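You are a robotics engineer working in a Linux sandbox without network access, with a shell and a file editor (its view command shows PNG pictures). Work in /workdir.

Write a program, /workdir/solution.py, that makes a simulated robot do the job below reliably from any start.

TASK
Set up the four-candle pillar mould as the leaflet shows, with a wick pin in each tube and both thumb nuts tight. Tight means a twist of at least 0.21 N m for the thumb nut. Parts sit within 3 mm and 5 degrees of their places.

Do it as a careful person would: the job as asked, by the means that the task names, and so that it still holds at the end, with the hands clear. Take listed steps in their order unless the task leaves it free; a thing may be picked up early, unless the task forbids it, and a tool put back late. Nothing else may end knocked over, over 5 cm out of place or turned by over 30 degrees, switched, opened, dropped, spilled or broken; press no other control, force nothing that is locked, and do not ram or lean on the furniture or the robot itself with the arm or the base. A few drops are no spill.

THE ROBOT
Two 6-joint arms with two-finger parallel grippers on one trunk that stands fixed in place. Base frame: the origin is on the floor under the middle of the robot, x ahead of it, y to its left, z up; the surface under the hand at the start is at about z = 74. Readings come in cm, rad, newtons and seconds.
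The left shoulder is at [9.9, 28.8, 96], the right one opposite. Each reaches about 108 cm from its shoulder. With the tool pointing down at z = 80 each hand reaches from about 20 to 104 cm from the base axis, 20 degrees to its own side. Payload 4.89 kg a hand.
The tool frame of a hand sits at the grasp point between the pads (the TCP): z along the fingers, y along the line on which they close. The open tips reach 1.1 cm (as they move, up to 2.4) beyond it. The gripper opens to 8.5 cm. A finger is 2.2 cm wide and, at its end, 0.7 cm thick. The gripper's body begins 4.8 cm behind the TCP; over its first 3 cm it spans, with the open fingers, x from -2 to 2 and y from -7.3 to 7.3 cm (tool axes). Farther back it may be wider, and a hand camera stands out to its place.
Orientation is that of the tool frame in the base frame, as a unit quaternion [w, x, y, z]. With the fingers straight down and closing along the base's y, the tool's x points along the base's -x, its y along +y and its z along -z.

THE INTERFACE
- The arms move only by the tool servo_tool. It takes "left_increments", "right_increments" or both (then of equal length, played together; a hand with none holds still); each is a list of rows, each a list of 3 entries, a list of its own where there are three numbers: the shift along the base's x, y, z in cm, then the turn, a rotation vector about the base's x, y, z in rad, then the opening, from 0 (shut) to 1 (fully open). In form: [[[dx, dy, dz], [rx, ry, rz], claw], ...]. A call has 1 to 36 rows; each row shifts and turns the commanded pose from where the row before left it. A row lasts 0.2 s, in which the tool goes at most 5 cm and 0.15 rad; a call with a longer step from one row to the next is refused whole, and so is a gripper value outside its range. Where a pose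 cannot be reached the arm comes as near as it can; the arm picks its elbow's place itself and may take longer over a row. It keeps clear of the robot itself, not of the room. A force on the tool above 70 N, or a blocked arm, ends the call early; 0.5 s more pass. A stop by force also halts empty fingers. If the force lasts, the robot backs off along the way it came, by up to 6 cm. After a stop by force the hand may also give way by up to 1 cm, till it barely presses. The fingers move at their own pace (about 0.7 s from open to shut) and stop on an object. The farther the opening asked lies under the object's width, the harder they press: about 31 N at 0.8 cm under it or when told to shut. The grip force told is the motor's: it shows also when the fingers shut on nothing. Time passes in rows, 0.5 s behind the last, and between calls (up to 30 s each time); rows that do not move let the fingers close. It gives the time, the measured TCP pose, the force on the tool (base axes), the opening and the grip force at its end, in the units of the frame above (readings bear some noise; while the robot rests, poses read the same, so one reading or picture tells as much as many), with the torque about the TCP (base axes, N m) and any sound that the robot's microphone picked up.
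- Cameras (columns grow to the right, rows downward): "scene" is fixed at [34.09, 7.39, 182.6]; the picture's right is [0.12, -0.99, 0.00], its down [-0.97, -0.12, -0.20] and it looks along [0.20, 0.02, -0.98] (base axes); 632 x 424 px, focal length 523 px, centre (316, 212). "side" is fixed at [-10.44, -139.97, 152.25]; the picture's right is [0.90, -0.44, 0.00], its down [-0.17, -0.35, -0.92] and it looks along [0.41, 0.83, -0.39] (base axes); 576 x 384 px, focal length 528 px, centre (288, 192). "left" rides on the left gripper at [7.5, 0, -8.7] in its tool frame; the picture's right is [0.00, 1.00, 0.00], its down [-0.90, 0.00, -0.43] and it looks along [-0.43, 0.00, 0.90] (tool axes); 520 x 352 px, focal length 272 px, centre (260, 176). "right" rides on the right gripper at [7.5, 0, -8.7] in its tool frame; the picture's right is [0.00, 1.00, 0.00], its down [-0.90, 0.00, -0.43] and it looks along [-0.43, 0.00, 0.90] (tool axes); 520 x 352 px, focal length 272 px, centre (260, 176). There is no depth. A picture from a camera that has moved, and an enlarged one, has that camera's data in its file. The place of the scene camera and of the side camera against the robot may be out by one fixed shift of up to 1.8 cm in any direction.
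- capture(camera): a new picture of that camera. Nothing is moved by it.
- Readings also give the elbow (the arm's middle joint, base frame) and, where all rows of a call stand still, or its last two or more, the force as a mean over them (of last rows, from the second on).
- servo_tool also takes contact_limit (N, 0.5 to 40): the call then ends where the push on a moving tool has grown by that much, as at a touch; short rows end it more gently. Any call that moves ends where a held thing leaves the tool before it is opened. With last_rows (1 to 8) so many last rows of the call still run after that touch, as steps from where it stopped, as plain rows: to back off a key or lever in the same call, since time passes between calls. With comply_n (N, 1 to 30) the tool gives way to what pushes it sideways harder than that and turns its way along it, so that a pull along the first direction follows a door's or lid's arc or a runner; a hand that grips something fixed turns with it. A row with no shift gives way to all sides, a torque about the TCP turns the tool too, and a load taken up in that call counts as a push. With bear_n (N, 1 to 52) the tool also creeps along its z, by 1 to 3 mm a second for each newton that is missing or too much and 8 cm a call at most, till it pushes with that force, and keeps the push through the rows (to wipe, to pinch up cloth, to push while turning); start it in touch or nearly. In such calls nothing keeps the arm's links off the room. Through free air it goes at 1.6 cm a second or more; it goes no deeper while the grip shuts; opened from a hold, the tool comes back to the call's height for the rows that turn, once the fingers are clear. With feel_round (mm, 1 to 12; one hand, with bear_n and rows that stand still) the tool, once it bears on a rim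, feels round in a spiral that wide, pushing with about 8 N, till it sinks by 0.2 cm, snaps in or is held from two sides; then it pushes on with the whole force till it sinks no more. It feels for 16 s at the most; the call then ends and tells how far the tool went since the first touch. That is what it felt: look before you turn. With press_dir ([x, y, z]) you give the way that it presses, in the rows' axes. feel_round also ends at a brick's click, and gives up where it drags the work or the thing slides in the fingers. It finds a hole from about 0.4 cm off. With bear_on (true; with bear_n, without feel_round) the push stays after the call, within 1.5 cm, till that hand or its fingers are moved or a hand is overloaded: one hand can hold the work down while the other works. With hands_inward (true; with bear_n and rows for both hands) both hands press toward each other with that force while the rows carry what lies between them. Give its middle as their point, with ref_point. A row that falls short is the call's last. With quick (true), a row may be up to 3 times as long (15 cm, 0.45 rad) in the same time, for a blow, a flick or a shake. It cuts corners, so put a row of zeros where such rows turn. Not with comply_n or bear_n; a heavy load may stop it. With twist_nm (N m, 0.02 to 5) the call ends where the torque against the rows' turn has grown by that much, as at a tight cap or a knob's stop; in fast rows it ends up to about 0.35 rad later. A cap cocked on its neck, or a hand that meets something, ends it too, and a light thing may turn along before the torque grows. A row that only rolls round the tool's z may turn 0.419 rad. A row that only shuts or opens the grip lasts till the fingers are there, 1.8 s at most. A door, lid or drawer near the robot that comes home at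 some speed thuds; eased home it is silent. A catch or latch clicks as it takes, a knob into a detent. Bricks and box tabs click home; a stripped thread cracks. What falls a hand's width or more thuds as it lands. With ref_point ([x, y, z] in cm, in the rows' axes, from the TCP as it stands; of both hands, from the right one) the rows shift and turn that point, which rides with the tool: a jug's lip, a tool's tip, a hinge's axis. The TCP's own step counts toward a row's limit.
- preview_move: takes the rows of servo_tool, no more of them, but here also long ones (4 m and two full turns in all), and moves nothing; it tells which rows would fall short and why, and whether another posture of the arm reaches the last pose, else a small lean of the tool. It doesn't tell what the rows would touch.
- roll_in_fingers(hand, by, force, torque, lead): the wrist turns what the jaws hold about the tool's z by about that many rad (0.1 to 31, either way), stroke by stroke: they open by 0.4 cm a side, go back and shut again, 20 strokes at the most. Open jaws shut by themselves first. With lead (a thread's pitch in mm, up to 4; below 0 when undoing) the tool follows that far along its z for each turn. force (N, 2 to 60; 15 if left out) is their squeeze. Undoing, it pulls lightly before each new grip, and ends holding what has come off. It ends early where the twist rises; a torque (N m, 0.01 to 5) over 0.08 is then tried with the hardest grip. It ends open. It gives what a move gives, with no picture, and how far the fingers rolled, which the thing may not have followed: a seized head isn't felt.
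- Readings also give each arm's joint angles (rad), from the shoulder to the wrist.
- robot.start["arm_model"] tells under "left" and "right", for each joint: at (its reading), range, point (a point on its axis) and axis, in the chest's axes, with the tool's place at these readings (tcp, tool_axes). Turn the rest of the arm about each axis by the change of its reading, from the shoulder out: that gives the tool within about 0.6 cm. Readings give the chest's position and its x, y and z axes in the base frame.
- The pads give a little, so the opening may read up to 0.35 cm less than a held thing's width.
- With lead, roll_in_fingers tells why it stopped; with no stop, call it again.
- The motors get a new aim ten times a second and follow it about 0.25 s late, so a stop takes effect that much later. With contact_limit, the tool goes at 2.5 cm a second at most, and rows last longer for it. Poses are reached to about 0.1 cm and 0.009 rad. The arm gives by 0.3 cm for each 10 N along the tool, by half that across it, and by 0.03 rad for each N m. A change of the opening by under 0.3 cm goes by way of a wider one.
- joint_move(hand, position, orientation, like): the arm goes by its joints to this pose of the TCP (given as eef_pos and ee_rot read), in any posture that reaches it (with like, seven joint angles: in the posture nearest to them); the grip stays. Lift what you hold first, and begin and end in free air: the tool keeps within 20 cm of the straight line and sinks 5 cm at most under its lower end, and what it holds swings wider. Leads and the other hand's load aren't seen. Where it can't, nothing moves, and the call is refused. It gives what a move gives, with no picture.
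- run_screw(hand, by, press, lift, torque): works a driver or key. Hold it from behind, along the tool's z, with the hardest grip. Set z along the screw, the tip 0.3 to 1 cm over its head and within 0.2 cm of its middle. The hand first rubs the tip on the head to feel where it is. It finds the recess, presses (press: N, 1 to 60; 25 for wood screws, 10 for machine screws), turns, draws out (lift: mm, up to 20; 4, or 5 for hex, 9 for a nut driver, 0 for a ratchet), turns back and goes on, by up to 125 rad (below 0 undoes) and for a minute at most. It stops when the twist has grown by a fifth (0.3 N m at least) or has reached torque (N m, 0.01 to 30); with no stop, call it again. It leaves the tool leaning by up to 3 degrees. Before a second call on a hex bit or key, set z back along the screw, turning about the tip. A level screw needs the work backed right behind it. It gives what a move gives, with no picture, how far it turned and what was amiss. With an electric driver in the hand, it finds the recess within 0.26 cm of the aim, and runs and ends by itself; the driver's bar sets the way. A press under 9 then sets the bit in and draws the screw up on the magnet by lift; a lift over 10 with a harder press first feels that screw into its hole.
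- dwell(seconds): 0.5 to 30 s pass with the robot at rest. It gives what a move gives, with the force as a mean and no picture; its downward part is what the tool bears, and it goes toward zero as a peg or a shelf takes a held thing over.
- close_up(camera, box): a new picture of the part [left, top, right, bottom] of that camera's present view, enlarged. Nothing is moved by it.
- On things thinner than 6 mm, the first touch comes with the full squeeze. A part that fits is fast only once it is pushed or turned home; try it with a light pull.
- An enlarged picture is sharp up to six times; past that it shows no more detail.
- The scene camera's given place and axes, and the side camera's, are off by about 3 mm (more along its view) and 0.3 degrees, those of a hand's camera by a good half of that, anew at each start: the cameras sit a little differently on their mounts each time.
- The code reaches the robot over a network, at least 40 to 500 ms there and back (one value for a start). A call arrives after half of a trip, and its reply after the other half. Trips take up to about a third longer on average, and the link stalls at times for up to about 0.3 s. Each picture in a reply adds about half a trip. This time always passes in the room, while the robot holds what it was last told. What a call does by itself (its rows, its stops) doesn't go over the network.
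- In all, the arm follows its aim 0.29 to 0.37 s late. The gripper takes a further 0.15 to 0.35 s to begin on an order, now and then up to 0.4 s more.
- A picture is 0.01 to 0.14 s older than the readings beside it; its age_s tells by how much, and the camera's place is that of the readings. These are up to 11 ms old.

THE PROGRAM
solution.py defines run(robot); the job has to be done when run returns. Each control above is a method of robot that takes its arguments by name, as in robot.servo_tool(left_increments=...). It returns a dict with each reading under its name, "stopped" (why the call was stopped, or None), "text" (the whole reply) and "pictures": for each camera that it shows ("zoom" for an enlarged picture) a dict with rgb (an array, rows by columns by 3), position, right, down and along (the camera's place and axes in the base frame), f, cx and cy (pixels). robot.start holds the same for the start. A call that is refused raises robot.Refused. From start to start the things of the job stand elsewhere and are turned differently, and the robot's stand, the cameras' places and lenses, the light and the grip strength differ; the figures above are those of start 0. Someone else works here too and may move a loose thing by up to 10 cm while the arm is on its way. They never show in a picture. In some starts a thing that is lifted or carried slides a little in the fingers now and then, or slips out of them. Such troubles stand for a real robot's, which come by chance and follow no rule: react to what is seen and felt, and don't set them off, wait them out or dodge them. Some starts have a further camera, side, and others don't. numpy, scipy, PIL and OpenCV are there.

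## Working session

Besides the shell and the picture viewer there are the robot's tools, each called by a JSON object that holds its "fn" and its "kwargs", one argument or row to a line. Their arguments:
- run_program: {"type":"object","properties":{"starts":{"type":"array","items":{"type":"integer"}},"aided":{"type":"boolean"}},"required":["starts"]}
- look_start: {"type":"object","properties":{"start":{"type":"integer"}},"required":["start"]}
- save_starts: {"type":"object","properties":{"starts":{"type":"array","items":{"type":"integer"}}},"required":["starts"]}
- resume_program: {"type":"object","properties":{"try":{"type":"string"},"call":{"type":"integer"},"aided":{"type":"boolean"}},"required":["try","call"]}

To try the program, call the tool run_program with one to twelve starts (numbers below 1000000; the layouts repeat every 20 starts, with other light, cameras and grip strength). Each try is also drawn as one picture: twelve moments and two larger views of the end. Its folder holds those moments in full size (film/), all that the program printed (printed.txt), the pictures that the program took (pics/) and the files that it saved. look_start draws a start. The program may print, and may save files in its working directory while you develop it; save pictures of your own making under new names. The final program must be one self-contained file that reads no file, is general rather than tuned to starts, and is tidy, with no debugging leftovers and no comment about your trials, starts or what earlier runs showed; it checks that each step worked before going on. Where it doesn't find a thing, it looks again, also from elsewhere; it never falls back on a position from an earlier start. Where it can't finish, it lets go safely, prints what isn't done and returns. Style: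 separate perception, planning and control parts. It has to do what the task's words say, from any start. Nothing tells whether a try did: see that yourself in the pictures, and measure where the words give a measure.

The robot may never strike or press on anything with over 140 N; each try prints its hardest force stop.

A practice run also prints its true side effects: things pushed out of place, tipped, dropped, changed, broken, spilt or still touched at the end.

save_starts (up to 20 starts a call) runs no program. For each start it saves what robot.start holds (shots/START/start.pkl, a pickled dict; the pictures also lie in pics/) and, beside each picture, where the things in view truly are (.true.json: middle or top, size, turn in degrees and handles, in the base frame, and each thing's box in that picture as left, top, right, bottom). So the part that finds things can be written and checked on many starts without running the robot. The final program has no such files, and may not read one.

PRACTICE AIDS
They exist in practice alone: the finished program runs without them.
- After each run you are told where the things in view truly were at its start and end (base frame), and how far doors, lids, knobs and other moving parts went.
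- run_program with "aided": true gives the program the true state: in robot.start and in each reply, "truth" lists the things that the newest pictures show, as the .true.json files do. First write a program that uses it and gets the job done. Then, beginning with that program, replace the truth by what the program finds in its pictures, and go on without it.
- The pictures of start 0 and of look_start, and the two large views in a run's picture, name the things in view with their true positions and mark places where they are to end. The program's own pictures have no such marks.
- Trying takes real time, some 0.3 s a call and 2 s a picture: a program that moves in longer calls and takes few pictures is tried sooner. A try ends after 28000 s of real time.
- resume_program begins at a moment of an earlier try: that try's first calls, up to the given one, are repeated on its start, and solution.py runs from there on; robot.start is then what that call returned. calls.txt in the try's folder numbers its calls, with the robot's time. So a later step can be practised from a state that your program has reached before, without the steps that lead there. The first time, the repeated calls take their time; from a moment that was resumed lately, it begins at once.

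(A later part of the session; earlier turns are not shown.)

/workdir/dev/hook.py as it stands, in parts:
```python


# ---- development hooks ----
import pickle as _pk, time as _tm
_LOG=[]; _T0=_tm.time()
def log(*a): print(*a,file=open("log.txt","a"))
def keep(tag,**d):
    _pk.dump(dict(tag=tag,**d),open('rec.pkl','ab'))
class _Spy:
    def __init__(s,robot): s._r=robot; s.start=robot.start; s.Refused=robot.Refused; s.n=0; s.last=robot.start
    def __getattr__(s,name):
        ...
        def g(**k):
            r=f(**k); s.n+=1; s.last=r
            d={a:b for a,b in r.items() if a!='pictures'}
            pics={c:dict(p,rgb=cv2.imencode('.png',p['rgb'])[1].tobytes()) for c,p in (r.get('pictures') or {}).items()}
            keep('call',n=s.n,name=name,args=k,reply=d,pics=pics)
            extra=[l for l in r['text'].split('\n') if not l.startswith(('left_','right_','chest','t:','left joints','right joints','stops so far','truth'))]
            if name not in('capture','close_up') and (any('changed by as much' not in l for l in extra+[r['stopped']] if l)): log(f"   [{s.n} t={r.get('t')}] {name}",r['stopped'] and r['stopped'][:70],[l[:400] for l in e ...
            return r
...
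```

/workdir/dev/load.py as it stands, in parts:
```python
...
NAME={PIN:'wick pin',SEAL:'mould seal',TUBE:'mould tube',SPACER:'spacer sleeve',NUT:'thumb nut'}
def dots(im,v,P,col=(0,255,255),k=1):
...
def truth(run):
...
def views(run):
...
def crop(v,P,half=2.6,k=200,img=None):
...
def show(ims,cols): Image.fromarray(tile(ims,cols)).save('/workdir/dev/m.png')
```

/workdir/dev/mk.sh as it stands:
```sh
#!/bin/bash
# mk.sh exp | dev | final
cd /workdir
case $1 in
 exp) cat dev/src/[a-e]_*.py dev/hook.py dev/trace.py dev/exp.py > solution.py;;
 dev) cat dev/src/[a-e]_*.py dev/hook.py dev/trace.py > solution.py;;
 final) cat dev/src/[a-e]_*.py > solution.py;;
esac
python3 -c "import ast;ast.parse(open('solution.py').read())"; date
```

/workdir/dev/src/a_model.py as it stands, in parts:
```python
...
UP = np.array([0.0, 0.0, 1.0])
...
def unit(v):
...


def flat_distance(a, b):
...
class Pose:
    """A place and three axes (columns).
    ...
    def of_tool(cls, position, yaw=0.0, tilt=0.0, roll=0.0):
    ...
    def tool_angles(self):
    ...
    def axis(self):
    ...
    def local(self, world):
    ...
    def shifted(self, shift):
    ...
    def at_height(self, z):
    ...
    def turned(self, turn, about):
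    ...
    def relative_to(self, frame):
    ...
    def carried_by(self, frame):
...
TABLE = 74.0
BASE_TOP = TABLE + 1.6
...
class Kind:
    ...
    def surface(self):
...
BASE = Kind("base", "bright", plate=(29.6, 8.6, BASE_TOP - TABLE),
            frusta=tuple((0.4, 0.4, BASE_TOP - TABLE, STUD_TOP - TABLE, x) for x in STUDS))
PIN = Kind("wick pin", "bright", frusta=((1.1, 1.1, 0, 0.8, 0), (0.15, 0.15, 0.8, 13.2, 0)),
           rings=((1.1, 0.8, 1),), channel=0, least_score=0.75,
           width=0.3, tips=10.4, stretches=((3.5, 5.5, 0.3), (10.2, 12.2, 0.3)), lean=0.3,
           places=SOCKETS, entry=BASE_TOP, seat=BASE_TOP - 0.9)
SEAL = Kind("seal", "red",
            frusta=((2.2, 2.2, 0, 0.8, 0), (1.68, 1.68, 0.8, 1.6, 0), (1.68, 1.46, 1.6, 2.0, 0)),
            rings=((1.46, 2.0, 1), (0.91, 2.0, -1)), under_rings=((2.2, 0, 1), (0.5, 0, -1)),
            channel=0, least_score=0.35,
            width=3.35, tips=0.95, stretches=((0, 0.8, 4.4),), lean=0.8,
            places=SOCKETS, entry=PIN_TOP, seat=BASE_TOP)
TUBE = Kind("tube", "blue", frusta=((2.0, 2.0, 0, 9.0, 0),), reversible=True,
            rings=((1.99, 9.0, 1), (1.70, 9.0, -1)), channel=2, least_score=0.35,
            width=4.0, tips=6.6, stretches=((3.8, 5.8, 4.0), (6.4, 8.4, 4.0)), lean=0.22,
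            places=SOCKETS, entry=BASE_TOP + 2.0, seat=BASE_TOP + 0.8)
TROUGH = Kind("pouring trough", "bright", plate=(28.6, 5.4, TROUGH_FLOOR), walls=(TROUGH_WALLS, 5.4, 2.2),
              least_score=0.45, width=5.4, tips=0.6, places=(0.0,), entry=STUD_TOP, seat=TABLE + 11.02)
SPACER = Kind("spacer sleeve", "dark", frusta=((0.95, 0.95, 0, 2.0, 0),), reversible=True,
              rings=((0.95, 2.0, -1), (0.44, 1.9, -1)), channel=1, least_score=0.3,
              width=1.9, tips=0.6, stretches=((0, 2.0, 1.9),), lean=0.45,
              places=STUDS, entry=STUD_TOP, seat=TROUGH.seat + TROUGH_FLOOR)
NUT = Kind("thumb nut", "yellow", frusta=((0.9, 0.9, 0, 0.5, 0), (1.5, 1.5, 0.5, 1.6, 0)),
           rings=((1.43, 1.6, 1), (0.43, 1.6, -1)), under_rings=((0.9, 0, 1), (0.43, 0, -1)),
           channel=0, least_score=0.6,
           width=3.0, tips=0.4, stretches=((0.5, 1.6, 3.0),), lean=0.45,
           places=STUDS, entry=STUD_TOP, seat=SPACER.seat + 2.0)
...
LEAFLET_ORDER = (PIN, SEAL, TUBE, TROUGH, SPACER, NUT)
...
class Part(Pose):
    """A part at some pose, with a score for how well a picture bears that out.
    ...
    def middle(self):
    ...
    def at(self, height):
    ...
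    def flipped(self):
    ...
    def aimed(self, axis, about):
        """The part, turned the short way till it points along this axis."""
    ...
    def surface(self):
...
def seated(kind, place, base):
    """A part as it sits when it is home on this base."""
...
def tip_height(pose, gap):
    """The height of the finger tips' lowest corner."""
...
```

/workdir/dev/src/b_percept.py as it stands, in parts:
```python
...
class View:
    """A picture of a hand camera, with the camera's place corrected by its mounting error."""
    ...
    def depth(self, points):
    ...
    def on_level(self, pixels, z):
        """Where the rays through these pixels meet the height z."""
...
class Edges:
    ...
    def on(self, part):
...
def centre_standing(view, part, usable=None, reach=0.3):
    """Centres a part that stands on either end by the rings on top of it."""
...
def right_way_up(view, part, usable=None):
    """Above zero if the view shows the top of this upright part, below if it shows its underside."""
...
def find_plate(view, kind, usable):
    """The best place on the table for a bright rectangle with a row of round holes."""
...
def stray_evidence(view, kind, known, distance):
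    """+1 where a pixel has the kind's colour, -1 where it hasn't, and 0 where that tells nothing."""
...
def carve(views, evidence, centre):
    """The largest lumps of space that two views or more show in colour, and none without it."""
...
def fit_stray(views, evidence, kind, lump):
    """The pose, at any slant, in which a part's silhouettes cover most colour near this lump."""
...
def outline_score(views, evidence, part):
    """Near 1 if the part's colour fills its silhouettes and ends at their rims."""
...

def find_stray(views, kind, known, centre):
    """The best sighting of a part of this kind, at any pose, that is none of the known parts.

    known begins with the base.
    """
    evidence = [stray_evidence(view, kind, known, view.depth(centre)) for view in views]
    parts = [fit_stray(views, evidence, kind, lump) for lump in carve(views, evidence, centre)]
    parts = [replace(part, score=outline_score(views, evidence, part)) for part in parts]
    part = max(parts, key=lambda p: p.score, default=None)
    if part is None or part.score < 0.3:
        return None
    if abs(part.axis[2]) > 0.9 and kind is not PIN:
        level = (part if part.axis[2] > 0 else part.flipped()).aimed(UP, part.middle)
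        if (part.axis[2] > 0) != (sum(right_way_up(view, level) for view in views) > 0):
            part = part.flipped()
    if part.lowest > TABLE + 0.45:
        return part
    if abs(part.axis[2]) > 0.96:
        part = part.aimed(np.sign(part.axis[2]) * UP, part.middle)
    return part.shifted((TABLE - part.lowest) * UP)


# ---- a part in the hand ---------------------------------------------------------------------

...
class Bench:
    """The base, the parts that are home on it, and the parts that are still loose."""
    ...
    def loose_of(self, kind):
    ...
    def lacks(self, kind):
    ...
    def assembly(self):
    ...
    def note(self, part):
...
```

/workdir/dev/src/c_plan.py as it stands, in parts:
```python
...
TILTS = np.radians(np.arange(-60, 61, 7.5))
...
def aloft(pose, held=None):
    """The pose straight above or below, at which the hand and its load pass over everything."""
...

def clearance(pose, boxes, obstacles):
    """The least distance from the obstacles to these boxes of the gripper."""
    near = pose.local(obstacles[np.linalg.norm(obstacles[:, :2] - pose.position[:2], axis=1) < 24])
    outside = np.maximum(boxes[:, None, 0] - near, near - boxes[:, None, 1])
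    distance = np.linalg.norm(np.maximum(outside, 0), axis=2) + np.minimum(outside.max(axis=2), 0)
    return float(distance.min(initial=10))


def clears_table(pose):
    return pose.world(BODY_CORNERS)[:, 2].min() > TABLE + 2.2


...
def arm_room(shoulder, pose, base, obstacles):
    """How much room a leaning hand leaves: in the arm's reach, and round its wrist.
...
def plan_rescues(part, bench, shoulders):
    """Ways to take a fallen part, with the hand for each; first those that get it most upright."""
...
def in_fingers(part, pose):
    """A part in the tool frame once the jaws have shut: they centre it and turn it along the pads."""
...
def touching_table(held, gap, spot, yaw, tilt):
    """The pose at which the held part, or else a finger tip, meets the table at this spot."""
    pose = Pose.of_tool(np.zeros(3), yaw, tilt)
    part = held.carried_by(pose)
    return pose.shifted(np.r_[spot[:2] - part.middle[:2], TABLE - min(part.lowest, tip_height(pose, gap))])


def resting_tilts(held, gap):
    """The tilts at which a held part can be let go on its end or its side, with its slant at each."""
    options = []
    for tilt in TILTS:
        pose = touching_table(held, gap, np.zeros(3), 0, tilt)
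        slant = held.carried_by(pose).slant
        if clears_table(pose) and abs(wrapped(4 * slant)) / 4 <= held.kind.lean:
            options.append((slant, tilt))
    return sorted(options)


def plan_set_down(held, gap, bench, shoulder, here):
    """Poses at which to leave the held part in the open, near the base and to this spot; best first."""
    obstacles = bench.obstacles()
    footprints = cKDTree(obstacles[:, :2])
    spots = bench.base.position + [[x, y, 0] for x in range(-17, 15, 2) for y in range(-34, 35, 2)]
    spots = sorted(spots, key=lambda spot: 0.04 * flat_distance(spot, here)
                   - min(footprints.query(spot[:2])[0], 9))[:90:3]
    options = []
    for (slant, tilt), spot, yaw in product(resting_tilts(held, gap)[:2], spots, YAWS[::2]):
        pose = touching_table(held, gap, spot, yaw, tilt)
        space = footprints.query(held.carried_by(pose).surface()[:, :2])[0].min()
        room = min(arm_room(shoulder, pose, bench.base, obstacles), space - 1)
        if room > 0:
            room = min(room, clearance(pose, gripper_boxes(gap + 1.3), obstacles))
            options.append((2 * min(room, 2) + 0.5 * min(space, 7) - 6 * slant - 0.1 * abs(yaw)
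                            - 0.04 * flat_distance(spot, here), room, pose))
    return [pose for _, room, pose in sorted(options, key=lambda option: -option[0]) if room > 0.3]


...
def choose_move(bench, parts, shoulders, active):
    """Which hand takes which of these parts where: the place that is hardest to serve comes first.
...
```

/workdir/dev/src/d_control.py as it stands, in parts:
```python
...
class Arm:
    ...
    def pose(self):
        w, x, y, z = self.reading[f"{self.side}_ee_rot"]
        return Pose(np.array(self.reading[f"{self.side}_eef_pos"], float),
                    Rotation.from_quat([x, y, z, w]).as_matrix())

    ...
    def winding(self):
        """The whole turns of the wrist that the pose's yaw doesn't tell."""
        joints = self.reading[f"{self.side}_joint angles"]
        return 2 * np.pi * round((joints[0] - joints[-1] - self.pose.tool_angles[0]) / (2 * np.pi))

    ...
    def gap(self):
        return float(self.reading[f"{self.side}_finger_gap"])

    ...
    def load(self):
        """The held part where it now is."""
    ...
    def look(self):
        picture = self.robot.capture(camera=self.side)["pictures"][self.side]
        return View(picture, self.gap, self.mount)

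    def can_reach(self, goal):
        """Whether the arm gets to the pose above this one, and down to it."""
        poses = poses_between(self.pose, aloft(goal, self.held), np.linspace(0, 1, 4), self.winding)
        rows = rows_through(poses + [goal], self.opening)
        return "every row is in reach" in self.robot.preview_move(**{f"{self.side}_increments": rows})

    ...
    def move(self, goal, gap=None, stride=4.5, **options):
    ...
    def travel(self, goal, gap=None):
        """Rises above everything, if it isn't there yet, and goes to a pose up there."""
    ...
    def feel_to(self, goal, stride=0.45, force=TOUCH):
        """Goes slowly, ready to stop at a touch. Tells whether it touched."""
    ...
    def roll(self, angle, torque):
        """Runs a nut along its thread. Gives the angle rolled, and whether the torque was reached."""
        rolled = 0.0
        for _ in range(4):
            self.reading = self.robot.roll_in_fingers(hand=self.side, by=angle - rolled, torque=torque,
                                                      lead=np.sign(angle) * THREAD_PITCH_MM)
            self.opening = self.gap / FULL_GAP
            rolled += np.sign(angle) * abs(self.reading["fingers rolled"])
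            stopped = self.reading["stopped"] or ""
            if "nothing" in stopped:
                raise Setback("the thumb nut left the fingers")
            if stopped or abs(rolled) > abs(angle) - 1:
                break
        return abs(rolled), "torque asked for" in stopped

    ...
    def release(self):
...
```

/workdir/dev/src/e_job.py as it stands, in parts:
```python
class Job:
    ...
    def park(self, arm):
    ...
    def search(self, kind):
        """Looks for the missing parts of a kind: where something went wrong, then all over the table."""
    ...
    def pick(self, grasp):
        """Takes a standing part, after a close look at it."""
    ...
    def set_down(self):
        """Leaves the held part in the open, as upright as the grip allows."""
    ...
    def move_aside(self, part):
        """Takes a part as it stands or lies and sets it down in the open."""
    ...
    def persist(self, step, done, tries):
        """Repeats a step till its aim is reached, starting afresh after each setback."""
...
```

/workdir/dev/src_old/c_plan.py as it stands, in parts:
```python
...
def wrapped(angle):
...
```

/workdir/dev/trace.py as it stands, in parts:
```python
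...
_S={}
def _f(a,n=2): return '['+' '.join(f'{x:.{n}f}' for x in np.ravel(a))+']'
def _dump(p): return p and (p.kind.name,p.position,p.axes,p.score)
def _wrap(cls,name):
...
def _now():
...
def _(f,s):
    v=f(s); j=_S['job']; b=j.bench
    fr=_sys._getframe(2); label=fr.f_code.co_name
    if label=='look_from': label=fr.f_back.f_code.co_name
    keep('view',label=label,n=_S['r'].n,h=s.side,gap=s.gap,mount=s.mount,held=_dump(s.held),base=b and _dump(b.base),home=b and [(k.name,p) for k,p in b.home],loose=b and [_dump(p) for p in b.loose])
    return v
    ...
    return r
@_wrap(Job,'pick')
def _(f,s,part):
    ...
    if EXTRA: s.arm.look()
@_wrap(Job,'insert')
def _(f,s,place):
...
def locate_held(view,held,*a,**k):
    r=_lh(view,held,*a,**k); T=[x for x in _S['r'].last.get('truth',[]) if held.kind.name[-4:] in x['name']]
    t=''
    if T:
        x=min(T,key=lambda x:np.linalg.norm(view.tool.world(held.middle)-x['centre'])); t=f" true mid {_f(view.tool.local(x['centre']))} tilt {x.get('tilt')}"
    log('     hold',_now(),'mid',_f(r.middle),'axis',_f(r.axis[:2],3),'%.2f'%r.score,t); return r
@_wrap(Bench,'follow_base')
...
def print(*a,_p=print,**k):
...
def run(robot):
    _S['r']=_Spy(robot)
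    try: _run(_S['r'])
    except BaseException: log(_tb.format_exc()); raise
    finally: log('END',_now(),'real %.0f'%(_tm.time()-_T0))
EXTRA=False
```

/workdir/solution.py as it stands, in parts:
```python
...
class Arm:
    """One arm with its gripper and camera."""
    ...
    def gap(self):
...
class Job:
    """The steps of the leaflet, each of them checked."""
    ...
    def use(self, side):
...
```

```bash
cd /workdir/dev; cat > tmp.py <<'E'
from load import *
run='../runs/015_start3'; V=views(run); ks=[n for n in sorted(V) if V[n].label=='_views']
kinds=[SEAL,SEAL,TUBE,TUBE,SPACER,NUT,SPACER,NUT]; ims=[]; found=[]
S={h:np.array([6,y,96.]) for h,y in(('left',42),('right',-42))}
def go(vs,kind,b,centre,extra=[]):
    t=time.time(); p=find_stray(vs,kind,b.assembly()+b.loose+extra,centre); t=time.time()-t
    if p is None: print(kind.name,None,'%.1fs'%t); return
    T=[x for v in vs for x in v.truth if x['name']==NAME[kind]]; x=min(T,key=lambda x:np.linalg.norm(p.middle-x['centre']))
    print(kind.name,'%.2f'%p.score,p.middle,'slant %.0f'%np.degrees(p.slant),p.axis,'true',x['centre'],x['tilt'],'%.1fs'%t)
    for v in vs:
        im=v.rgb.copy(); dots(im,v,p.surface()[::2]); ims.append(crop(v,p.middle,max(2.8,kind.height*.6),130,im))
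    if not p.stands_on_table:
        t=time.time(); o=plan_rescues(p,b,S); side,g=o[0]; h=in_fingers(g.part,g.pose); t=time.time()-t
        print('    ',len(o),side,np.degrees(g.pose.tool_angles).round(),'room %.2f'%g.room,g.gap,'%.1fs'%t,[(round(np.degrees(a)),round(np.degrees(c))) for a,c in resting_tilts(h,g.width)[:2]],end=' ')
        t=time.time(); P=plan_set_down(h,g.width,b,S[side],g.pose.position); print(len(P),P[0].position,np.degrees(P[0].tool_angles).round(),'%.1fs'%(time.time()-t))
    return p
for i,k in enumerate(kinds):
    vs=[V[n] for n in ks[3*i:3*i+3]]; c=vs[0].on_level(vs[0].centre-[0,41],TABLE+2)
    p=go(vs,k,vs[0].bench,c,found); found+=[p] if p else []
V=views('../runs/013_start8'); vs=[V[n] for n in (32,34,42)]; go(vs,PIN,vs[0].bench,np.array([63.5,-1,75]))
show(ims,9)
E
python3 tmp.py
```

```text
seal 0.83 [64.548 42.264 76.062] slant 34 [-0.132 -0.546  0.828] true [64.6, 42.5, 75.0] 180 2.9s
     208 left [ 76. -15.   0.] room 2.38 6.800000000000001 0.8s [(3, 22), (4, 15)] 531 [65.449 28.052 76.432] [ 0. 22.  0.] 3.4s
seal 0.89 [65.871 -7.867 75.722] slant 3 [-0.024  0.046  0.999] true [65.8, -7.9, 76.6] 0 8.0s
     544 right [45. -7. -0.] room -0.47 6.800000000000001 3.9s [(1, -7), (7, -15)] 425 [50.793  8.052 76.422] [ 0. -7.  0.] 3.4s
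tube None 2.9s
tube 0.90 [65.537  5.405 76.999] slant 87 [-0.111  0.993  0.044] true [65.6, 5.2, 77.6] 90 4.3s
     932 left [-84. -37.   0.] room 0.75 6.4 5.7s [(3, 53), (5, 45)] 469 [66.593 18.052 82.624] [ 0. 53.  0.] 3.2s
spacer sleeve 0.57 [ 68.652 -30.777  75.   ] slant 0 [ 0. -0.  1.] true [68.6, -30.9, 75.0] 0 2.4s
thumb nut 0.99 [ 63.155 -38.447  74.8  ] slant 180 [ 0.  0. -1.] true [50.4, -20.2, 74.8] 0 2.2s
     952 right [ 0. 53.  0.] room 1.18 5.4 3.4s [(90, -38), (97, -30)] 326 [ 62.131 -41.411  76.672] [ 60. -38.   0.] 2.9s
spacer sleeve 0.97 [66.209 -0.071 76.271] slant 1 [-0.01  -0.018  1.   ] true [66.2, -0.3, 76.6] 180 3.7s
     2040 left [ 0. -7.  0.] room 0.11 4.3 12.7s [(1, -7), (7, 0)] 537 [54.775 12.052 76.704] [ 0. -7.  0.] 3.4s
thumb nut 0.85 [68.34  -4.87  75.866] slant 170 [ 0.053  0.166 -0.985] true [68.3, -5.1, 76.4] 180 3.6s
     1788 left [45. 60.  0.] room -0.10 5.4 13.4s [(74, -38), (81, -30)] 438 [53.545 12.052 76.665] [  0. -38.   0.] 3.5s
wick pin 0.53 [63.245 -1.114 74.799] slant 93 [ 0.929  0.368 -0.05 ] true [63.2, -1.1, 75.1] 90 3.4s
     156 right [22. -8.  0.] room 3.66 2.6999999999999997 1.0s [(78, -22), (85, -15)] 229 [53.68   1.306 77.715] [-30. -22.   0.] 3.7s
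```

View /workdir/dev/m.png

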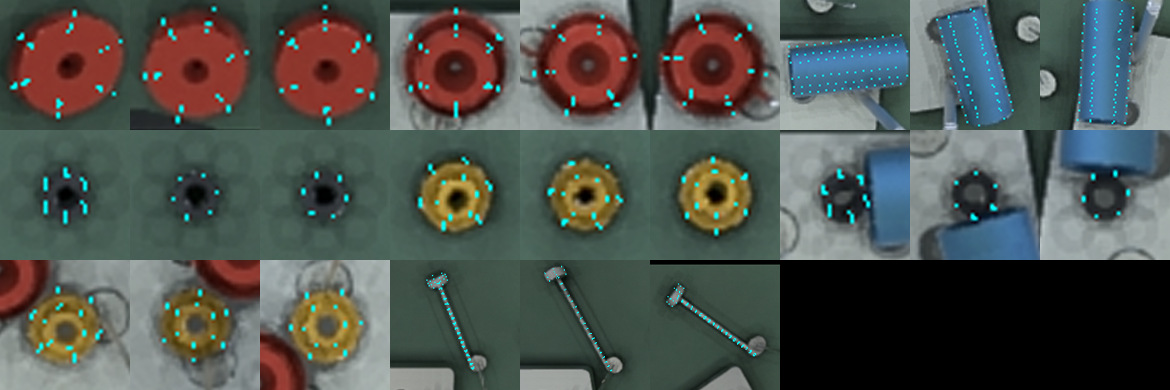

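```bash
cd /workdir/dev; python3 - <<'E'
s=open('src/b_percept.py').read()
a=s.index("def find_stray("); b=s.index("# ---- a part in the hand")
s=s[:a]+'''def at_rest(views, part):
    """A fitted part, set level if the rings on top of it show, and set onto what it lies on."""
    if abs(part.axis[2]) > 0.7 and part.kind is not PIN:
        level = (part if part.axis[2] > 0 else part.flipped()).aimed(UP, part.middle)
        if sum(right_way_up(view, level) for view in views) < 0:
            level = level.flipped()
        rings = np.median([centre_standing(view, level, reach=0.4).score for view in views])
        if rings > part.kind.least_score + 0.15 or abs(part.axis[2]) > 0.98:
            part = level
        elif abs(part.axis[2]) > 0.9 and part.axis @ level.axis < 0:
            part = part.flipped()
    elif part.axis[2] > 0.99:
        part = part.aimed(UP, part.position)
    drop = min((z - part.lowest for z in (TABLE, BASE_TOP, SPACER.seat)), key=abs)
    return part.shifted(drop * UP) if abs(drop) < 0.5 else part


def find_stray(views, kind, known, centre):
    """The best sighting of a part of this kind, at any pose, that is none of the known parts.

    known begins with the base.
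    """
    evidence = [stray_evidence(view, kind, known, view.depth(centre)) for view in views]
    parts = [fit_stray(views, evidence, kind, lump) for lump in carve(views, evidence, centre)]
    parts = [replace(part, score=outline_score(views, evidence, part)) for part in parts]
    part = max(parts, key=lambda p: p.score, default=None)
    return at_rest(views, part) if part and part.score > 0.3 else None


'''+s[b:]
open('src/b_percept.py','w').write(s)
s=open('src/c_plan.py').read()
s=s.replace('''    """The tilts at which a held part can be let go on its end or its side, with its slant at each."""
    options = []
    for tilt in TILTS:
        pose = touching_table(held, gap, np.zeros(3), 0, tilt)
        slant = held.carried_by(pose).slant
        if clears_table(pose) and abs(wrapped(4 * slant)) / 4 <= held.kind.lean:
            options.append((slant, tilt))
    return sorted(options)
''','''    """The tilts at which a held part can be let go on its end or its side; the most upright first.

    Each comes with how far the part is then from standing.
    """
    options = []
    for tilt in TILTS:
        pose = touching_table(held, gap, np.zeros(3), 0, tilt)
        slant = held.carried_by(pose).slant
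        askew = wrapped(4 * slant) / 4
        if clears_table(pose) and abs(askew) <= held.kind.lean:
            options.append((slant if held.kind in (SEAL, NUT) else slant - askew + abs(askew), tilt))
    return sorted(options)
''')
s=s.replace('''        space = footprints.query(held.carried_by(pose).surface()[:, :2])[0].min()
        room = min(arm_room(shoulder, pose, bench.base, obstacles), space - 1)
''','''        part = held.carried_by(pose)
        space = footprints.query(part.surface()[:, :2])[0].min()
        room = min(arm_room(shoulder, pose, bench.base, obstacles), space - 1)
        if slant > held.kind.lean:
            toward_top = np.sign(part.axis @ [np.cos(yaw), np.sin(yaw), 0])
            next_grasp = Pose.of_tool(part.middle + UP, yaw, 0.8 * toward_top)
            room = min(room, max(arm_room(shoulder, next_grasp, bench.base, obstacles), 0.4))
''')
open('src/c_plan.py','w').write(s)
E
cat > fake.py <<'E'
# kinematic stand-in with truth-based perception: catches coding errors in the control flow
from load import *
import sys,traceback
class Refused(Exception): pass
class Fake:
    Refused=Refused
    def __init__(s,layout,seed,slip):
        s.rng=np.random.default_rng(seed); s.slip=slip
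        d=pickle.load(open(f'../shots/{layout}/start.pkl','rb')); s.t=0; s.n=0
        v=View(d['pictures']['right'],8.5); s.base=find_plate(v,BASE,v.open_view)
        if s.base.score<0.6: raise SystemExit('nobase')
        s.parts=[]
        for x in truth(f'start{layout}'):
            k=[k for k in LEAFLET_ORDER if k.name[-4:] in x['name']]
            if k and not any(p.kind is k[0] and flat_distance(p.position,x['centre'])<1 for p in s.parts): s.parts.append(Part.level(k[0],*x['centre'][:2],np.radians(x['yaw']),score=.9))
        for k in LEAFLET_ORDER:
            while sum(p.kind is k for p in s.parts)<len(k.places): s.parts.append(Part.level(k,s.base.position[0]+s.rng.uniform(-15,10),s.base.position[1]-s.rng.uniform(24,40),score=.9))
        s.P={h:Pose.of_tool(d[h+'_eef_pos']) for h in('left','right')}; s.yaw={h:0. for h in s.P}; s.gap={h:8.5 for h in s.P}; s.held=None; s.home=[]
        s.start=dict(d,**s.read()); s.turned={}
    def read(s,stopped=None,**k):
        r=dict(stopped=stopped,text='',t=s.t,**k); s.n+=1
        for h,p in s.P.items():
            x,y,z,w=Rotation.from_matrix(p.axes).as_quat(); r.update({h+'_eef_pos':p.position.tolist(),h+'_ee_rot':[w,x,y,z],h+'_finger_gap':s.gap[h],h+'_joint angles':[0,0,0,0,0,0,-s.yaw[h]]})
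        return r
    def dwell(s,seconds): s.t+=seconds; return s.read()
    def preview_move(s,**k): assert len(list(k.values())[0])<=36; return {'every row is in reach':''}
    def land(s,p,wild=False):
        k=p.kind
        if wild:
            a=s.rng.uniform(0,6.3); ax=[UP,-UP+[1e-4,0,0],np.array([np.cos(a),np.sin(a),-.07*(k is PIN)])][0 if k is TROUGH else s.rng.choice([0,2] if k in(PIN,TUBE,SPACER) else [0,1,2])]
            p=p.aimed(unit(ax),p.middle)
            for _ in range(99):
                q=p.shifted(np.r_[s.rng.normal(0,6,2),0]); O=np.vstack([o.surface() for o in s.parts+[s.base]])
                if cKDTree(O[:,:2]).query(q.surface()[:,:2])[0].min()>.6: break
            p=q
        elif p.slant<k.lean+.1: p=p.aimed(UP,p.position)
        else: p=p.aimed(unit(p.axis*[1,1,0]+[0,0,-.07*(k is PIN)]) if p.slant<2.4 else -UP,p.middle)
        s.parts.append(p.shifted((TABLE-p.lowest)*UP))
    def servo_tool(s,contact_limit=None,feel_round=None,bear_n=None,ref_point=None,**k):
        (key,rows),=k.items(); h=key.split('_')[0]; json.dumps(rows); assert 1<=len(rows)<=36
        for sh,tu,op in rows:
            assert np.linalg.norm(sh)<=5 and np.linalg.norm(tu)<=.15 and 0<=op<=1,(sh,tu,op)
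            p=s.P[h]; q=p.turned(np.array(tu),p.position).shifted(np.array(sh)); s.t+=.2
            s.yaw[h]+=wrapped(q.tool_angles[0]-p.tool_angles[0]); assert abs(s.yaw[h])<3.5
            if s.held and s.held[0]==h:
                L=s.held[1].carried_by(q); l=s.base.local(L.position); on=abs(l[1])<.5 and min(abs(l[0]-x) for x in L.kind.places)<.5
                floor=(88.6 if L.kind is NUT else L.kind.seat) if on else TABLE
                if contact_limit and sh[2]<0 and min(L.lowest,tip_height(q,3))<floor-.1: return s.read('touch')
                if contact_limit and sh[2]>0 and L.kind is NUT and on and L.lowest<89 and s.yaw[h]<-1: return s.read('touch')
                assert min(L.lowest,tip_height(q,3))>floor-.3
                if np.linalg.norm(sh)>2 and s.rng.random()<s.slip:
                    s.held=None; s.gap[h]=0; s.land(L,True); return s.read('the held thing left the tool')
                if op*8.5>s.gap[h]+.2:
                    s.held=None
                    if on: s.home.append(replace(L,position=np.r_[L.position[:2],L.kind.seat]))
                    else: print('   set down',L.kind.name,'slant %.0f'%np.degrees(L.slant),np.degrees(q.tool_angles).round(),'h %.1f'%(L.lowest-TABLE)); s.land(L)
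            s.P[h]=q
            if not(s.held and s.held[0]==h):
                s.gap[h]=op*8.5
                if op==0:
                    for c in s.parts:
                        l=q.local([c.at(z) for z in np.linspace(0,c.kind.height,40)])
                        if ((abs(l[:,0])<1.1)&(abs(l[:,1])<1)&(l[:,2]<2.4)&(l[:,2]>0)).any():
                            s.parts.remove(c); s.held=(h,c.relative_to(q)); s.gap[h]=c.kind.width; break
        return s.read()
    def roll_in_fingers(s,hand,by,torque,lead):
        json.dumps([by,torque,lead]); assert .1<=abs(by)<=31
        if s.held: L=s.held[1].carried_by(s.P[hand]); s.home.append(replace(L,position=np.r_[L.position[:2],NUT.seat])); s.held=None
        key=int(s.P[hand].position[1]>s.base.position[1]); a=s.turned.get(key,0); d=min(by,18,35.1-a); s.turned[key]=a+d; s.gap[hand]=4.4; s.t+=3*abs(d)
        print('   roll',key,round(by,1),torque,round(d,1))
        return s.read('the twist at the wrist rose to the torque asked for' if a+d>35 else None,**{'fingers rolled':d})
class V:
    def __init__(s,arm): s.tool=arm.pose
def take_in(b,v):
    near=lambda p:flat_distance(p.position,v.tool.position)<25
    b.loose=[p for p in b.loose if p.stray or not near(p) or any(flat_distance(p.position,q.position)<1 for q in F.parts)]
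    seen=[replace(p,stray=False) for p in F.parts if p.stands_on_table and near(p)]
    for p in seen: b.note(p)
    return seen
def survey(j):
    j.bench=Bench(F.base); j.bench.loose=list(F.parts[:-1]); j.focus=F.base.position; j.park(j.arms['left'])
Arm.look=lambda a:V(a); Bench.take_in=take_in; Bench.follow_base=lambda *a:True; Job.survey=survey
sits_home=lambda v,p:any(q.kind is p.kind and flat_distance(q.position,p.position)<.3 for q in F.home)
locate_held=lambda v,h,s:replace(h,score=.9)
find_stray=lambda vs,k,known,c:next((replace(p,stray=True) for p in F.parts if p.kind is k and flat_distance(p.middle,c)<22 and not any(flat_distance(p.middle,q.middle)<1 for q in known)),None)
for a in sys.argv[2:]:
    t=time.time()
    try: F=Fake(int(a),int(a),float(sys.argv[1]))
    except SystemExit: continue
    try: run(F)
    except Exception: traceback.print_exc()
    print('== layout',a,'home',len(F.home),'calls',F.n,'t %.0f'%F.t,'real %.0f'%(time.time()-t),flush=True)
E
nproc; python3 fake.py 0 0 2>&1 | tail -20; python3 fake.py 0.02 1 2>&1 | tail -50
```

```text
2
Traceback (most recent call last):
  File "/workdir/dev/fake.py", line 90, in <module>
    try: run(F)
         ~~~^^^
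  File "<string>", line 1759, in run
  File "<string>", line 1737, in work
  File "<string>", line 1727, in persist
  File "<string>", line 1737, in <lambda>
  File "<string>", line 1681, in advance
  File "<string>", line 1654, in fit
  File "<string>", line 1527, in pick
  File "<string>", line 824, in locate_held
AttributeError: 'V' object has no attribute 'rgb'
== layout 0 home 0 calls 6 t 9 real 2
Traceback (most recent call last):
  File "/workdir/dev/fake.py", line 90, in <module>
    try: run(F)
         ~~~^^^
  File "<string>", line 1759, in run
  File "<string>", line 1737, in work
  File "<string>", line 1727, in persist
  File "<string>", line 1737, in <lambda>
  File "<string>", line 1681, in advance
  File "<string>", line 1654, in fit
  File "<string>", line 1527, in pick
  File "<string>", line 824, in locate_held
AttributeError: 'V' object has no attribute 'rgb'
== layout 1 home 0 calls 6 t 9 real 2
```

```bash
cd /workdir/dev; wc -l src/*; sed -i 's/^from load import \*/exec(open("load.py").read())/' fake.py; python3 fake.py 0 0 2>&1 | tail -20; python3 fake.py 0.02 1 2>&1 | tail -50
```

```text
  292 src/a_model.py
  623 src/b_percept.py
  305 src/c_plan.py
  146 src/d_control.py
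  396 src/e_job.py
 1762 total
   roll 0 25.0 0.1 18
   roll 0 7.0 0.1 7.0
   roll 1 25.0 0.1 18
   roll 1 7.0 0.1 7.0
   roll 1 30.0 0.1 10.1
   roll 1 -2.5 0.33 -2.5
   roll 0 30.0 0.33 10.1
   roll 1 30.0 0.33 2.5
   roll 0 30.0 0.33 0.0
== layout 0 home 17 calls 272 t 780 real 16
Trying again: the seal slipped out of the fingers.
Trying again: the seal slipped out of the fingers.
   set down seal slant 7 [90. 53.  0.] h 0.7
Trying again: the tube slipped out of the fingers.
Trying again: the tube slipped out of the fingers.
   set down tube slant 180 [ -0. -60.   0.] h -0.1
   set down tube slant 180 [0. 0. 0.] h -0.1
   set down tube slant 180 [-0.  0.  0.] h -0.1
   set down tube slant 180 [0. 0. 0.] h -0.1
   set down tube slant 180 [0. 0. 0.] h -0.1
   set down tube slant 180 [0. 0. 0.] h -0.1
   set down tube slant 180 [0. 0. 0.] h -0.1
   set down tube slant 180 [0. 0. 0.] h -0.1
   set down tube slant 180 [ 0.  0. -0.] h -0.1
   set down tube slant 180 [0. 0. 0.] h -0.1
   set down tube slant 180 [0. 0. 0.] h -0.1
   set down tube slant 180 [0. 0. 0.] h -0.1
   set down tube slant 180 [-0.  0.  0.] h -0.1
Trying again: the tube slipped out of the fingers.
Stopping: too many steps went wrong. Not done: 2 x tube, 1 x pouring trough, 2 x spacer sleeve, 2 x thumb nut, tightening the thumb nuts.
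== layout 1 home 10 calls 455 t 1083 real 403
```

```bash
cd /workdir/dev; python3 - <<'E'
s=open('src/c_plan.py').read()
a=s.index("def clearance("); b=s.index("def clears_table")
s=s[:a]+'''def clearance(pose, boxes, obstacles):
    """The least distance, up to 2 cm, from the obstacles to these boxes of the gripper."""
    points = pose.local(obstacles)
    near = points[((points > boxes[:, 0].min(0) - 2) & (points < boxes[:, 1].max(0) + 2)).all(axis=1)]
    outside = np.maximum(boxes[:, None, 0] - near, near - boxes[:, None, 1])
    distance = np.linalg.norm(np.maximum(outside, 0), axis=2) + np.minimum(outside.max(axis=2), 0)
    return float(distance.min(initial=2))


'''+s[b:]
open('src/c_plan.py','w').write(s)
s=open('fake.py').read()
s=s.replace("        k=p.kind\n        if wild:","        k=p.kind\n        if k.reversible and p.axis[2]<0: p=p.flipped()\n        if wild:")
open('fake.py','w').write(s)
E
export OMP_NUM_THREADS=1 OPENBLAS_NUM_THREADS=1; (python3 fake.py 0 $(seq 1 19) 2>&1 | grep -v roll > /tmp/f0.txt &  python3 fake.py 0.025 1 2 3 4 2>&1 | grep -v roll > /tmp/f1.txt; wait); cat /tmp/f0.txt /tmp/f1.txt
```

```text
== layout 1 home 17 calls 272 t 781 real 8
== layout 2 home 17 calls 272 t 780 real 8
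== layout 3 home 17 calls 272 t 777 real 7
== layout 4 home 17 calls 274 t 787 real 7
== layout 5 home 17 calls 274 t 783 real 7
== layout 6 home 17 calls 272 t 779 real 8
== layout 7 home 17 calls 272 t 780 real 8
== layout 8 home 17 calls 272 t 779 real 7
== layout 9 home 17 calls 274 t 785 real 8
== layout 10 home 17 calls 272 t 777 real 7
== layout 11 home 17 calls 274 t 788 real 8
== layout 12 home 17 calls 274 t 792 real 10
== layout 13 home 17 calls 272 t 778 real 8
== layout 15 home 17 calls 274 t 790 real 8
== layout 16 home 17 calls 274 t 790 real 7
== layout 17 home 17 calls 272 t 777 real 7
== layout 18 home 17 calls 274 t 787 real 8
== layout 19 home 17 calls 272 t 782 real 8
Trying again: the seal slipped out of the fingers.
Trying again: the seal slipped out of the fingers.
   set down seal slant 30 [30. 53. -0.] h -0.1
Trying again: the seal slipped out of the fingers.
   set down seal slant 83 [-0. 60. -0.] h -0.1
   set down seal slant 7 [-90.  53.  -0.] h 0.7
Trying again: the tube slipped out of the fingers.
Trying again: the tube slipped out of the fingers.
Trying again: the pouring trough slipped out of the fingers.
Trying again: the pouring trough slipped out of the fingers.
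Trying again: the spacer sleeve slipped out of the fingers.
   set down spacer sleeve slant 172 [ 0. 53.  0.] h 0.1
Trying again: the thumb nut slipped out of the fingers.
   set down thumb nut slant 90 [  0. -38.  -0.] h -0.1
   set down thumb nut slant 8 [  0. -38.  -0.] h 0.1
== layout 1 home 17 calls 476 t 1293 real 36
Trying again: the seal slipped out of the fingers.
   set down seal slant 83 [-0. 60. -0.] h -0.1
Trying again: the seal slipped out of the fingers.
Trying again: the seal slipped out of the fingers.
   set down seal slant 38 [  0. -38.  -0.] h -0.1
Trying again: the seal slipped out of the fingers.
Trying again: the tube slipped out of the fingers.
   set down tube slant 0 [ -0. -60.   0.] h -0.1
Trying again: the tube slipped out of the fingers.
   set down tube slant 180 [90. 60. -0.] h -0.1
Trying again: the spacer sleeve slipped out of the fingers.
== layout 2 home 17 calls 419 t 1158 real 31
Trying again: the wick pin slipped out of the fingers.
   set down wick pin slant 4 [ -0. -53.   0.] h -0.1
Trying again: the seal slipped out of the fingers.
Trying again: the pouring trough slipped out of the fingers.
Trying again: the spacer sleeve slipped out of the fingers.
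Trying again: the thumb nut slipped out of the fingers.
   set down thumb nut slant 7 [-60.  53.  -0.] h 0.1
Trying again: the thumb nut slipped out of the fingers.
== layout 3 home 17 calls 370 t 1014 real 15
Trying again: the seal slipped out of the fingers.
   set down seal slant 7 [-0. 53. -0.] h 0.7
Trying again: the tube slipped out of the fingers.
   set down tube slant 0 [ 0. 60.  0.] h -0.1
Trying again: the thumb nut slipped out of the fingers.
   set down thumb nut slant 90 [ 30. -38.   0.] h -0.1
   set down thumb nut slant 8 [  0. -38.  -0.] h 0.1
== layout 4 home 17 calls 378 t 1063 real 26
```

```bash
cd /workdir/dev; python3 - <<'E'
s=open('trace.py').read()
a=s.index("@_wrap(Job,'pick')"); b=s.index("@_wrap(Job,'insert')")
s=s[:a]+'''def _true(kind,p):
    T=[x for x in _S.get('truth',[]) if kind.name[-4:] in x['name']]
    if not T: return ''
    x=min(T,key=lambda x:np.linalg.norm(p-x['centre'])); return f" true {x['centre']} tilt {x.get('tilt')}"
@_wrap(Job,'take')
def _(f,s,g):
    p=g.part; log(_now(),'TAKE',p.kind.name,s.arm.side,_f(p.middle,1),'%.2f'%p.score,'stray'*p.stray,'ang',_f(np.degrees(g.pose.tool_angles[:2]),0),'room %.2f gap %.1f'%(g.room,g.gap),_true(p.kind,p.middle)); f(s,g)
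    log('     got gap',s.arm.gap,'N',s.arm.reading[s.arm.side+'_grasp_force'],'held',_f(s.arm.held.position),_f(s.arm.held.axis))
@_wrap(Job,'set_down')
def _(f,s):
    k=s.arm.held.kind; f(s); log('     SETDOWN',_now(),_f(s.focus,1),_true(k,s.focus))
@_wrap(Arm,'release')
def _(f,s):
    if s.load.lowest<TABLE+1.5 and s.held.kind is not PIN or s.pose.axis[2]>-.9: log('     release ang',_f(np.degrees(s.pose.tool_angles[:2]),0),'slant %.0f low %.2f'%(np.degrees(s.load.slant),s.load.lowest))
    f(s)
@_wrap(Job,'look_round')
def _(f,s,spot,kind,**k):
    log('   round',_now(),kind.name,_f(spot,1),k); f(s,spot,kind,**k)
@_wrap(Arm,'can_reach')
def _(f,s,g):
    r=f(s,g)
    if not r: log('     no reach',_f(g.position,1),_f(np.degrees(g.tool_angles[:2]),0))
    return r
for _n in ('feel_round','spin'):
    def _g(f,s,*a,_n=_n):
        f(s,*a); log('    ',_n,_now(),'foot',_f(_S['job'].bench.base.local(s.load.position)+[0,0,74]),'F',s.reading[s.side+'_ft_force'])
    _wrap(Arm,_n)(_g)
@_wrap(Arm,'roll')
def _(f,s,*a):
    r=f(s,*a); log('     ROLL',_now(),a,r,_f(s.pose.position)); return r
@_wrap(Job,'inspect')
def _(f,s,kind,place):
    r=f(s,kind,place); p=seated(kind,place,s.bench.base).middle; log('     inspect',r,_f(p,1),_true(kind,p)); return r
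_fs=find_stray
def find_stray(views,kind,known,centre):
    keep('stray',n=_S['r'].n,kind=kind.name,known=[_dump(p) for p in known],centre=centre)
    p=_fs(views,kind,known,centre); log('     stray',_now(),p and (_f(p.middle),_f(p.axis),'%.2f'%p.score,_true(kind,p.middle))); return p
'''+s[b:]
s=s.replace("    v=f(s); j=_S['job']; b=j.bench\n","    v=f(s); j=_S['job']; b=j.bench; _S['truth']=_S['r'].last.get('truth',[])\n")
s=s.replace("    log('     hold',","    if r.score<0.5 or np.linalg.norm(r.middle-held.middle)>0.22: log('     hold',")
open('trace.py','w').write(s)
s=open('hook.py').read()
s=s.replace("if name not in('capture','close_up')","if name not in('capture','close_up','preview_move')").replace("r=f(**k); s.n+=1; s.last=r","r=f(**k); s.n+=1; s.last=r if name!='preview_move' else s.last")
open('hook.py','w').write(s)
E
cat > exp.py <<'E'
def _drop(j,kind,roll,height):
    b=j.bench; m=choose_move(b,b.loose_of(kind),j.shoulders,j.arm.side); j.use(m.side); j.pick(m.grasp); a=j.arm
    P=plan_set_down(a.held,a.gap,b,a.shoulder,a.pose.position)[0]
    g=aloft(Pose.of_tool(P.position,np.random.uniform(-.8,.8),0,roll*(1 if a.side=='right' else -1)),a.held).shifted(3*UP*(roll>.5))
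    a.travel(g.shifted(np.r_[P.position[:2]-a.held.carried_by(g).middle[:2],0]))
    if height: a.feel_to(a.pose.shifted((TABLE+height-a.load.lowest)*UP))
    j.focus=a.load.middle; a.release(); log('DROP',kind.name,_f(j.focus),_now()); a.move(a.pose.at_height(99))
def _recover(j,kind):
    b=j.bench
    def step():
        if j.arm.held: return j.set_down()
        if b.lacks(kind): j.search(kind)
        for p in b.loose_of(kind):
            if p.stray and not p.stands_on_table: return j.move_aside(p)
    try: j.persist(step,lambda:not b.lacks(kind) and all(p.stands_on_table for p in b.loose_of(kind)),5)
    except Impasse as e: print(e); return False
    log('RECOVERED',kind.name,_now()); return True
_work=Job.work
def _w(j):
    x=j.robot.start['right_eef_pos'][0]
    if min(abs(x-55.78),abs(x-54.5))>0.06: return _work(j)
    j.survey(); np.random.seed(int(x*10)); lost=set()
    for kind,roll,h in [(PIN,.7,2),(NUT,1.2,0),(TUBE,.6,4),(SEAL,1.2,0),(SPACER,.9,6),(PIN,.1,0),(NUT,.2,0),(SEAL,.3,0),(TUBE,.05,0),(SPACER,.2,0),(NUT,1.0,0),(SEAL,1.0,0)]:
        if kind in lost or _tm.time()-_T0>3000: continue
        try: _drop(j,kind,roll,h)
        except Setback as e: print(e); j.focus=j.arm.pose.position
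        if not _recover(j,kind): lost.add(kind)
Job.work=_w
E
grep -n "truth" hook.py | head -3; python3 - <<'E'
import pickle
for s in (0,3,4,6): print(s,pickle.load(open(f'/workdir/shots/{s}/start.pkl','rb'))['right_eef_pos'])
E
./mk.sh exp
```

```text
18:            extra=[l for l in r['text'].split('\n') if not l.startswith(('left_','right_','chest','t:','left joints','right joints','stops so far','truth'))]
0 [55.78, -5.18, 107.74]
3 [54.53, -12.93, 107.91]
4 [54.19, -14.35, 100.82]
6 [58.59, -23.43, 98.71]
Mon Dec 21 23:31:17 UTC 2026
```

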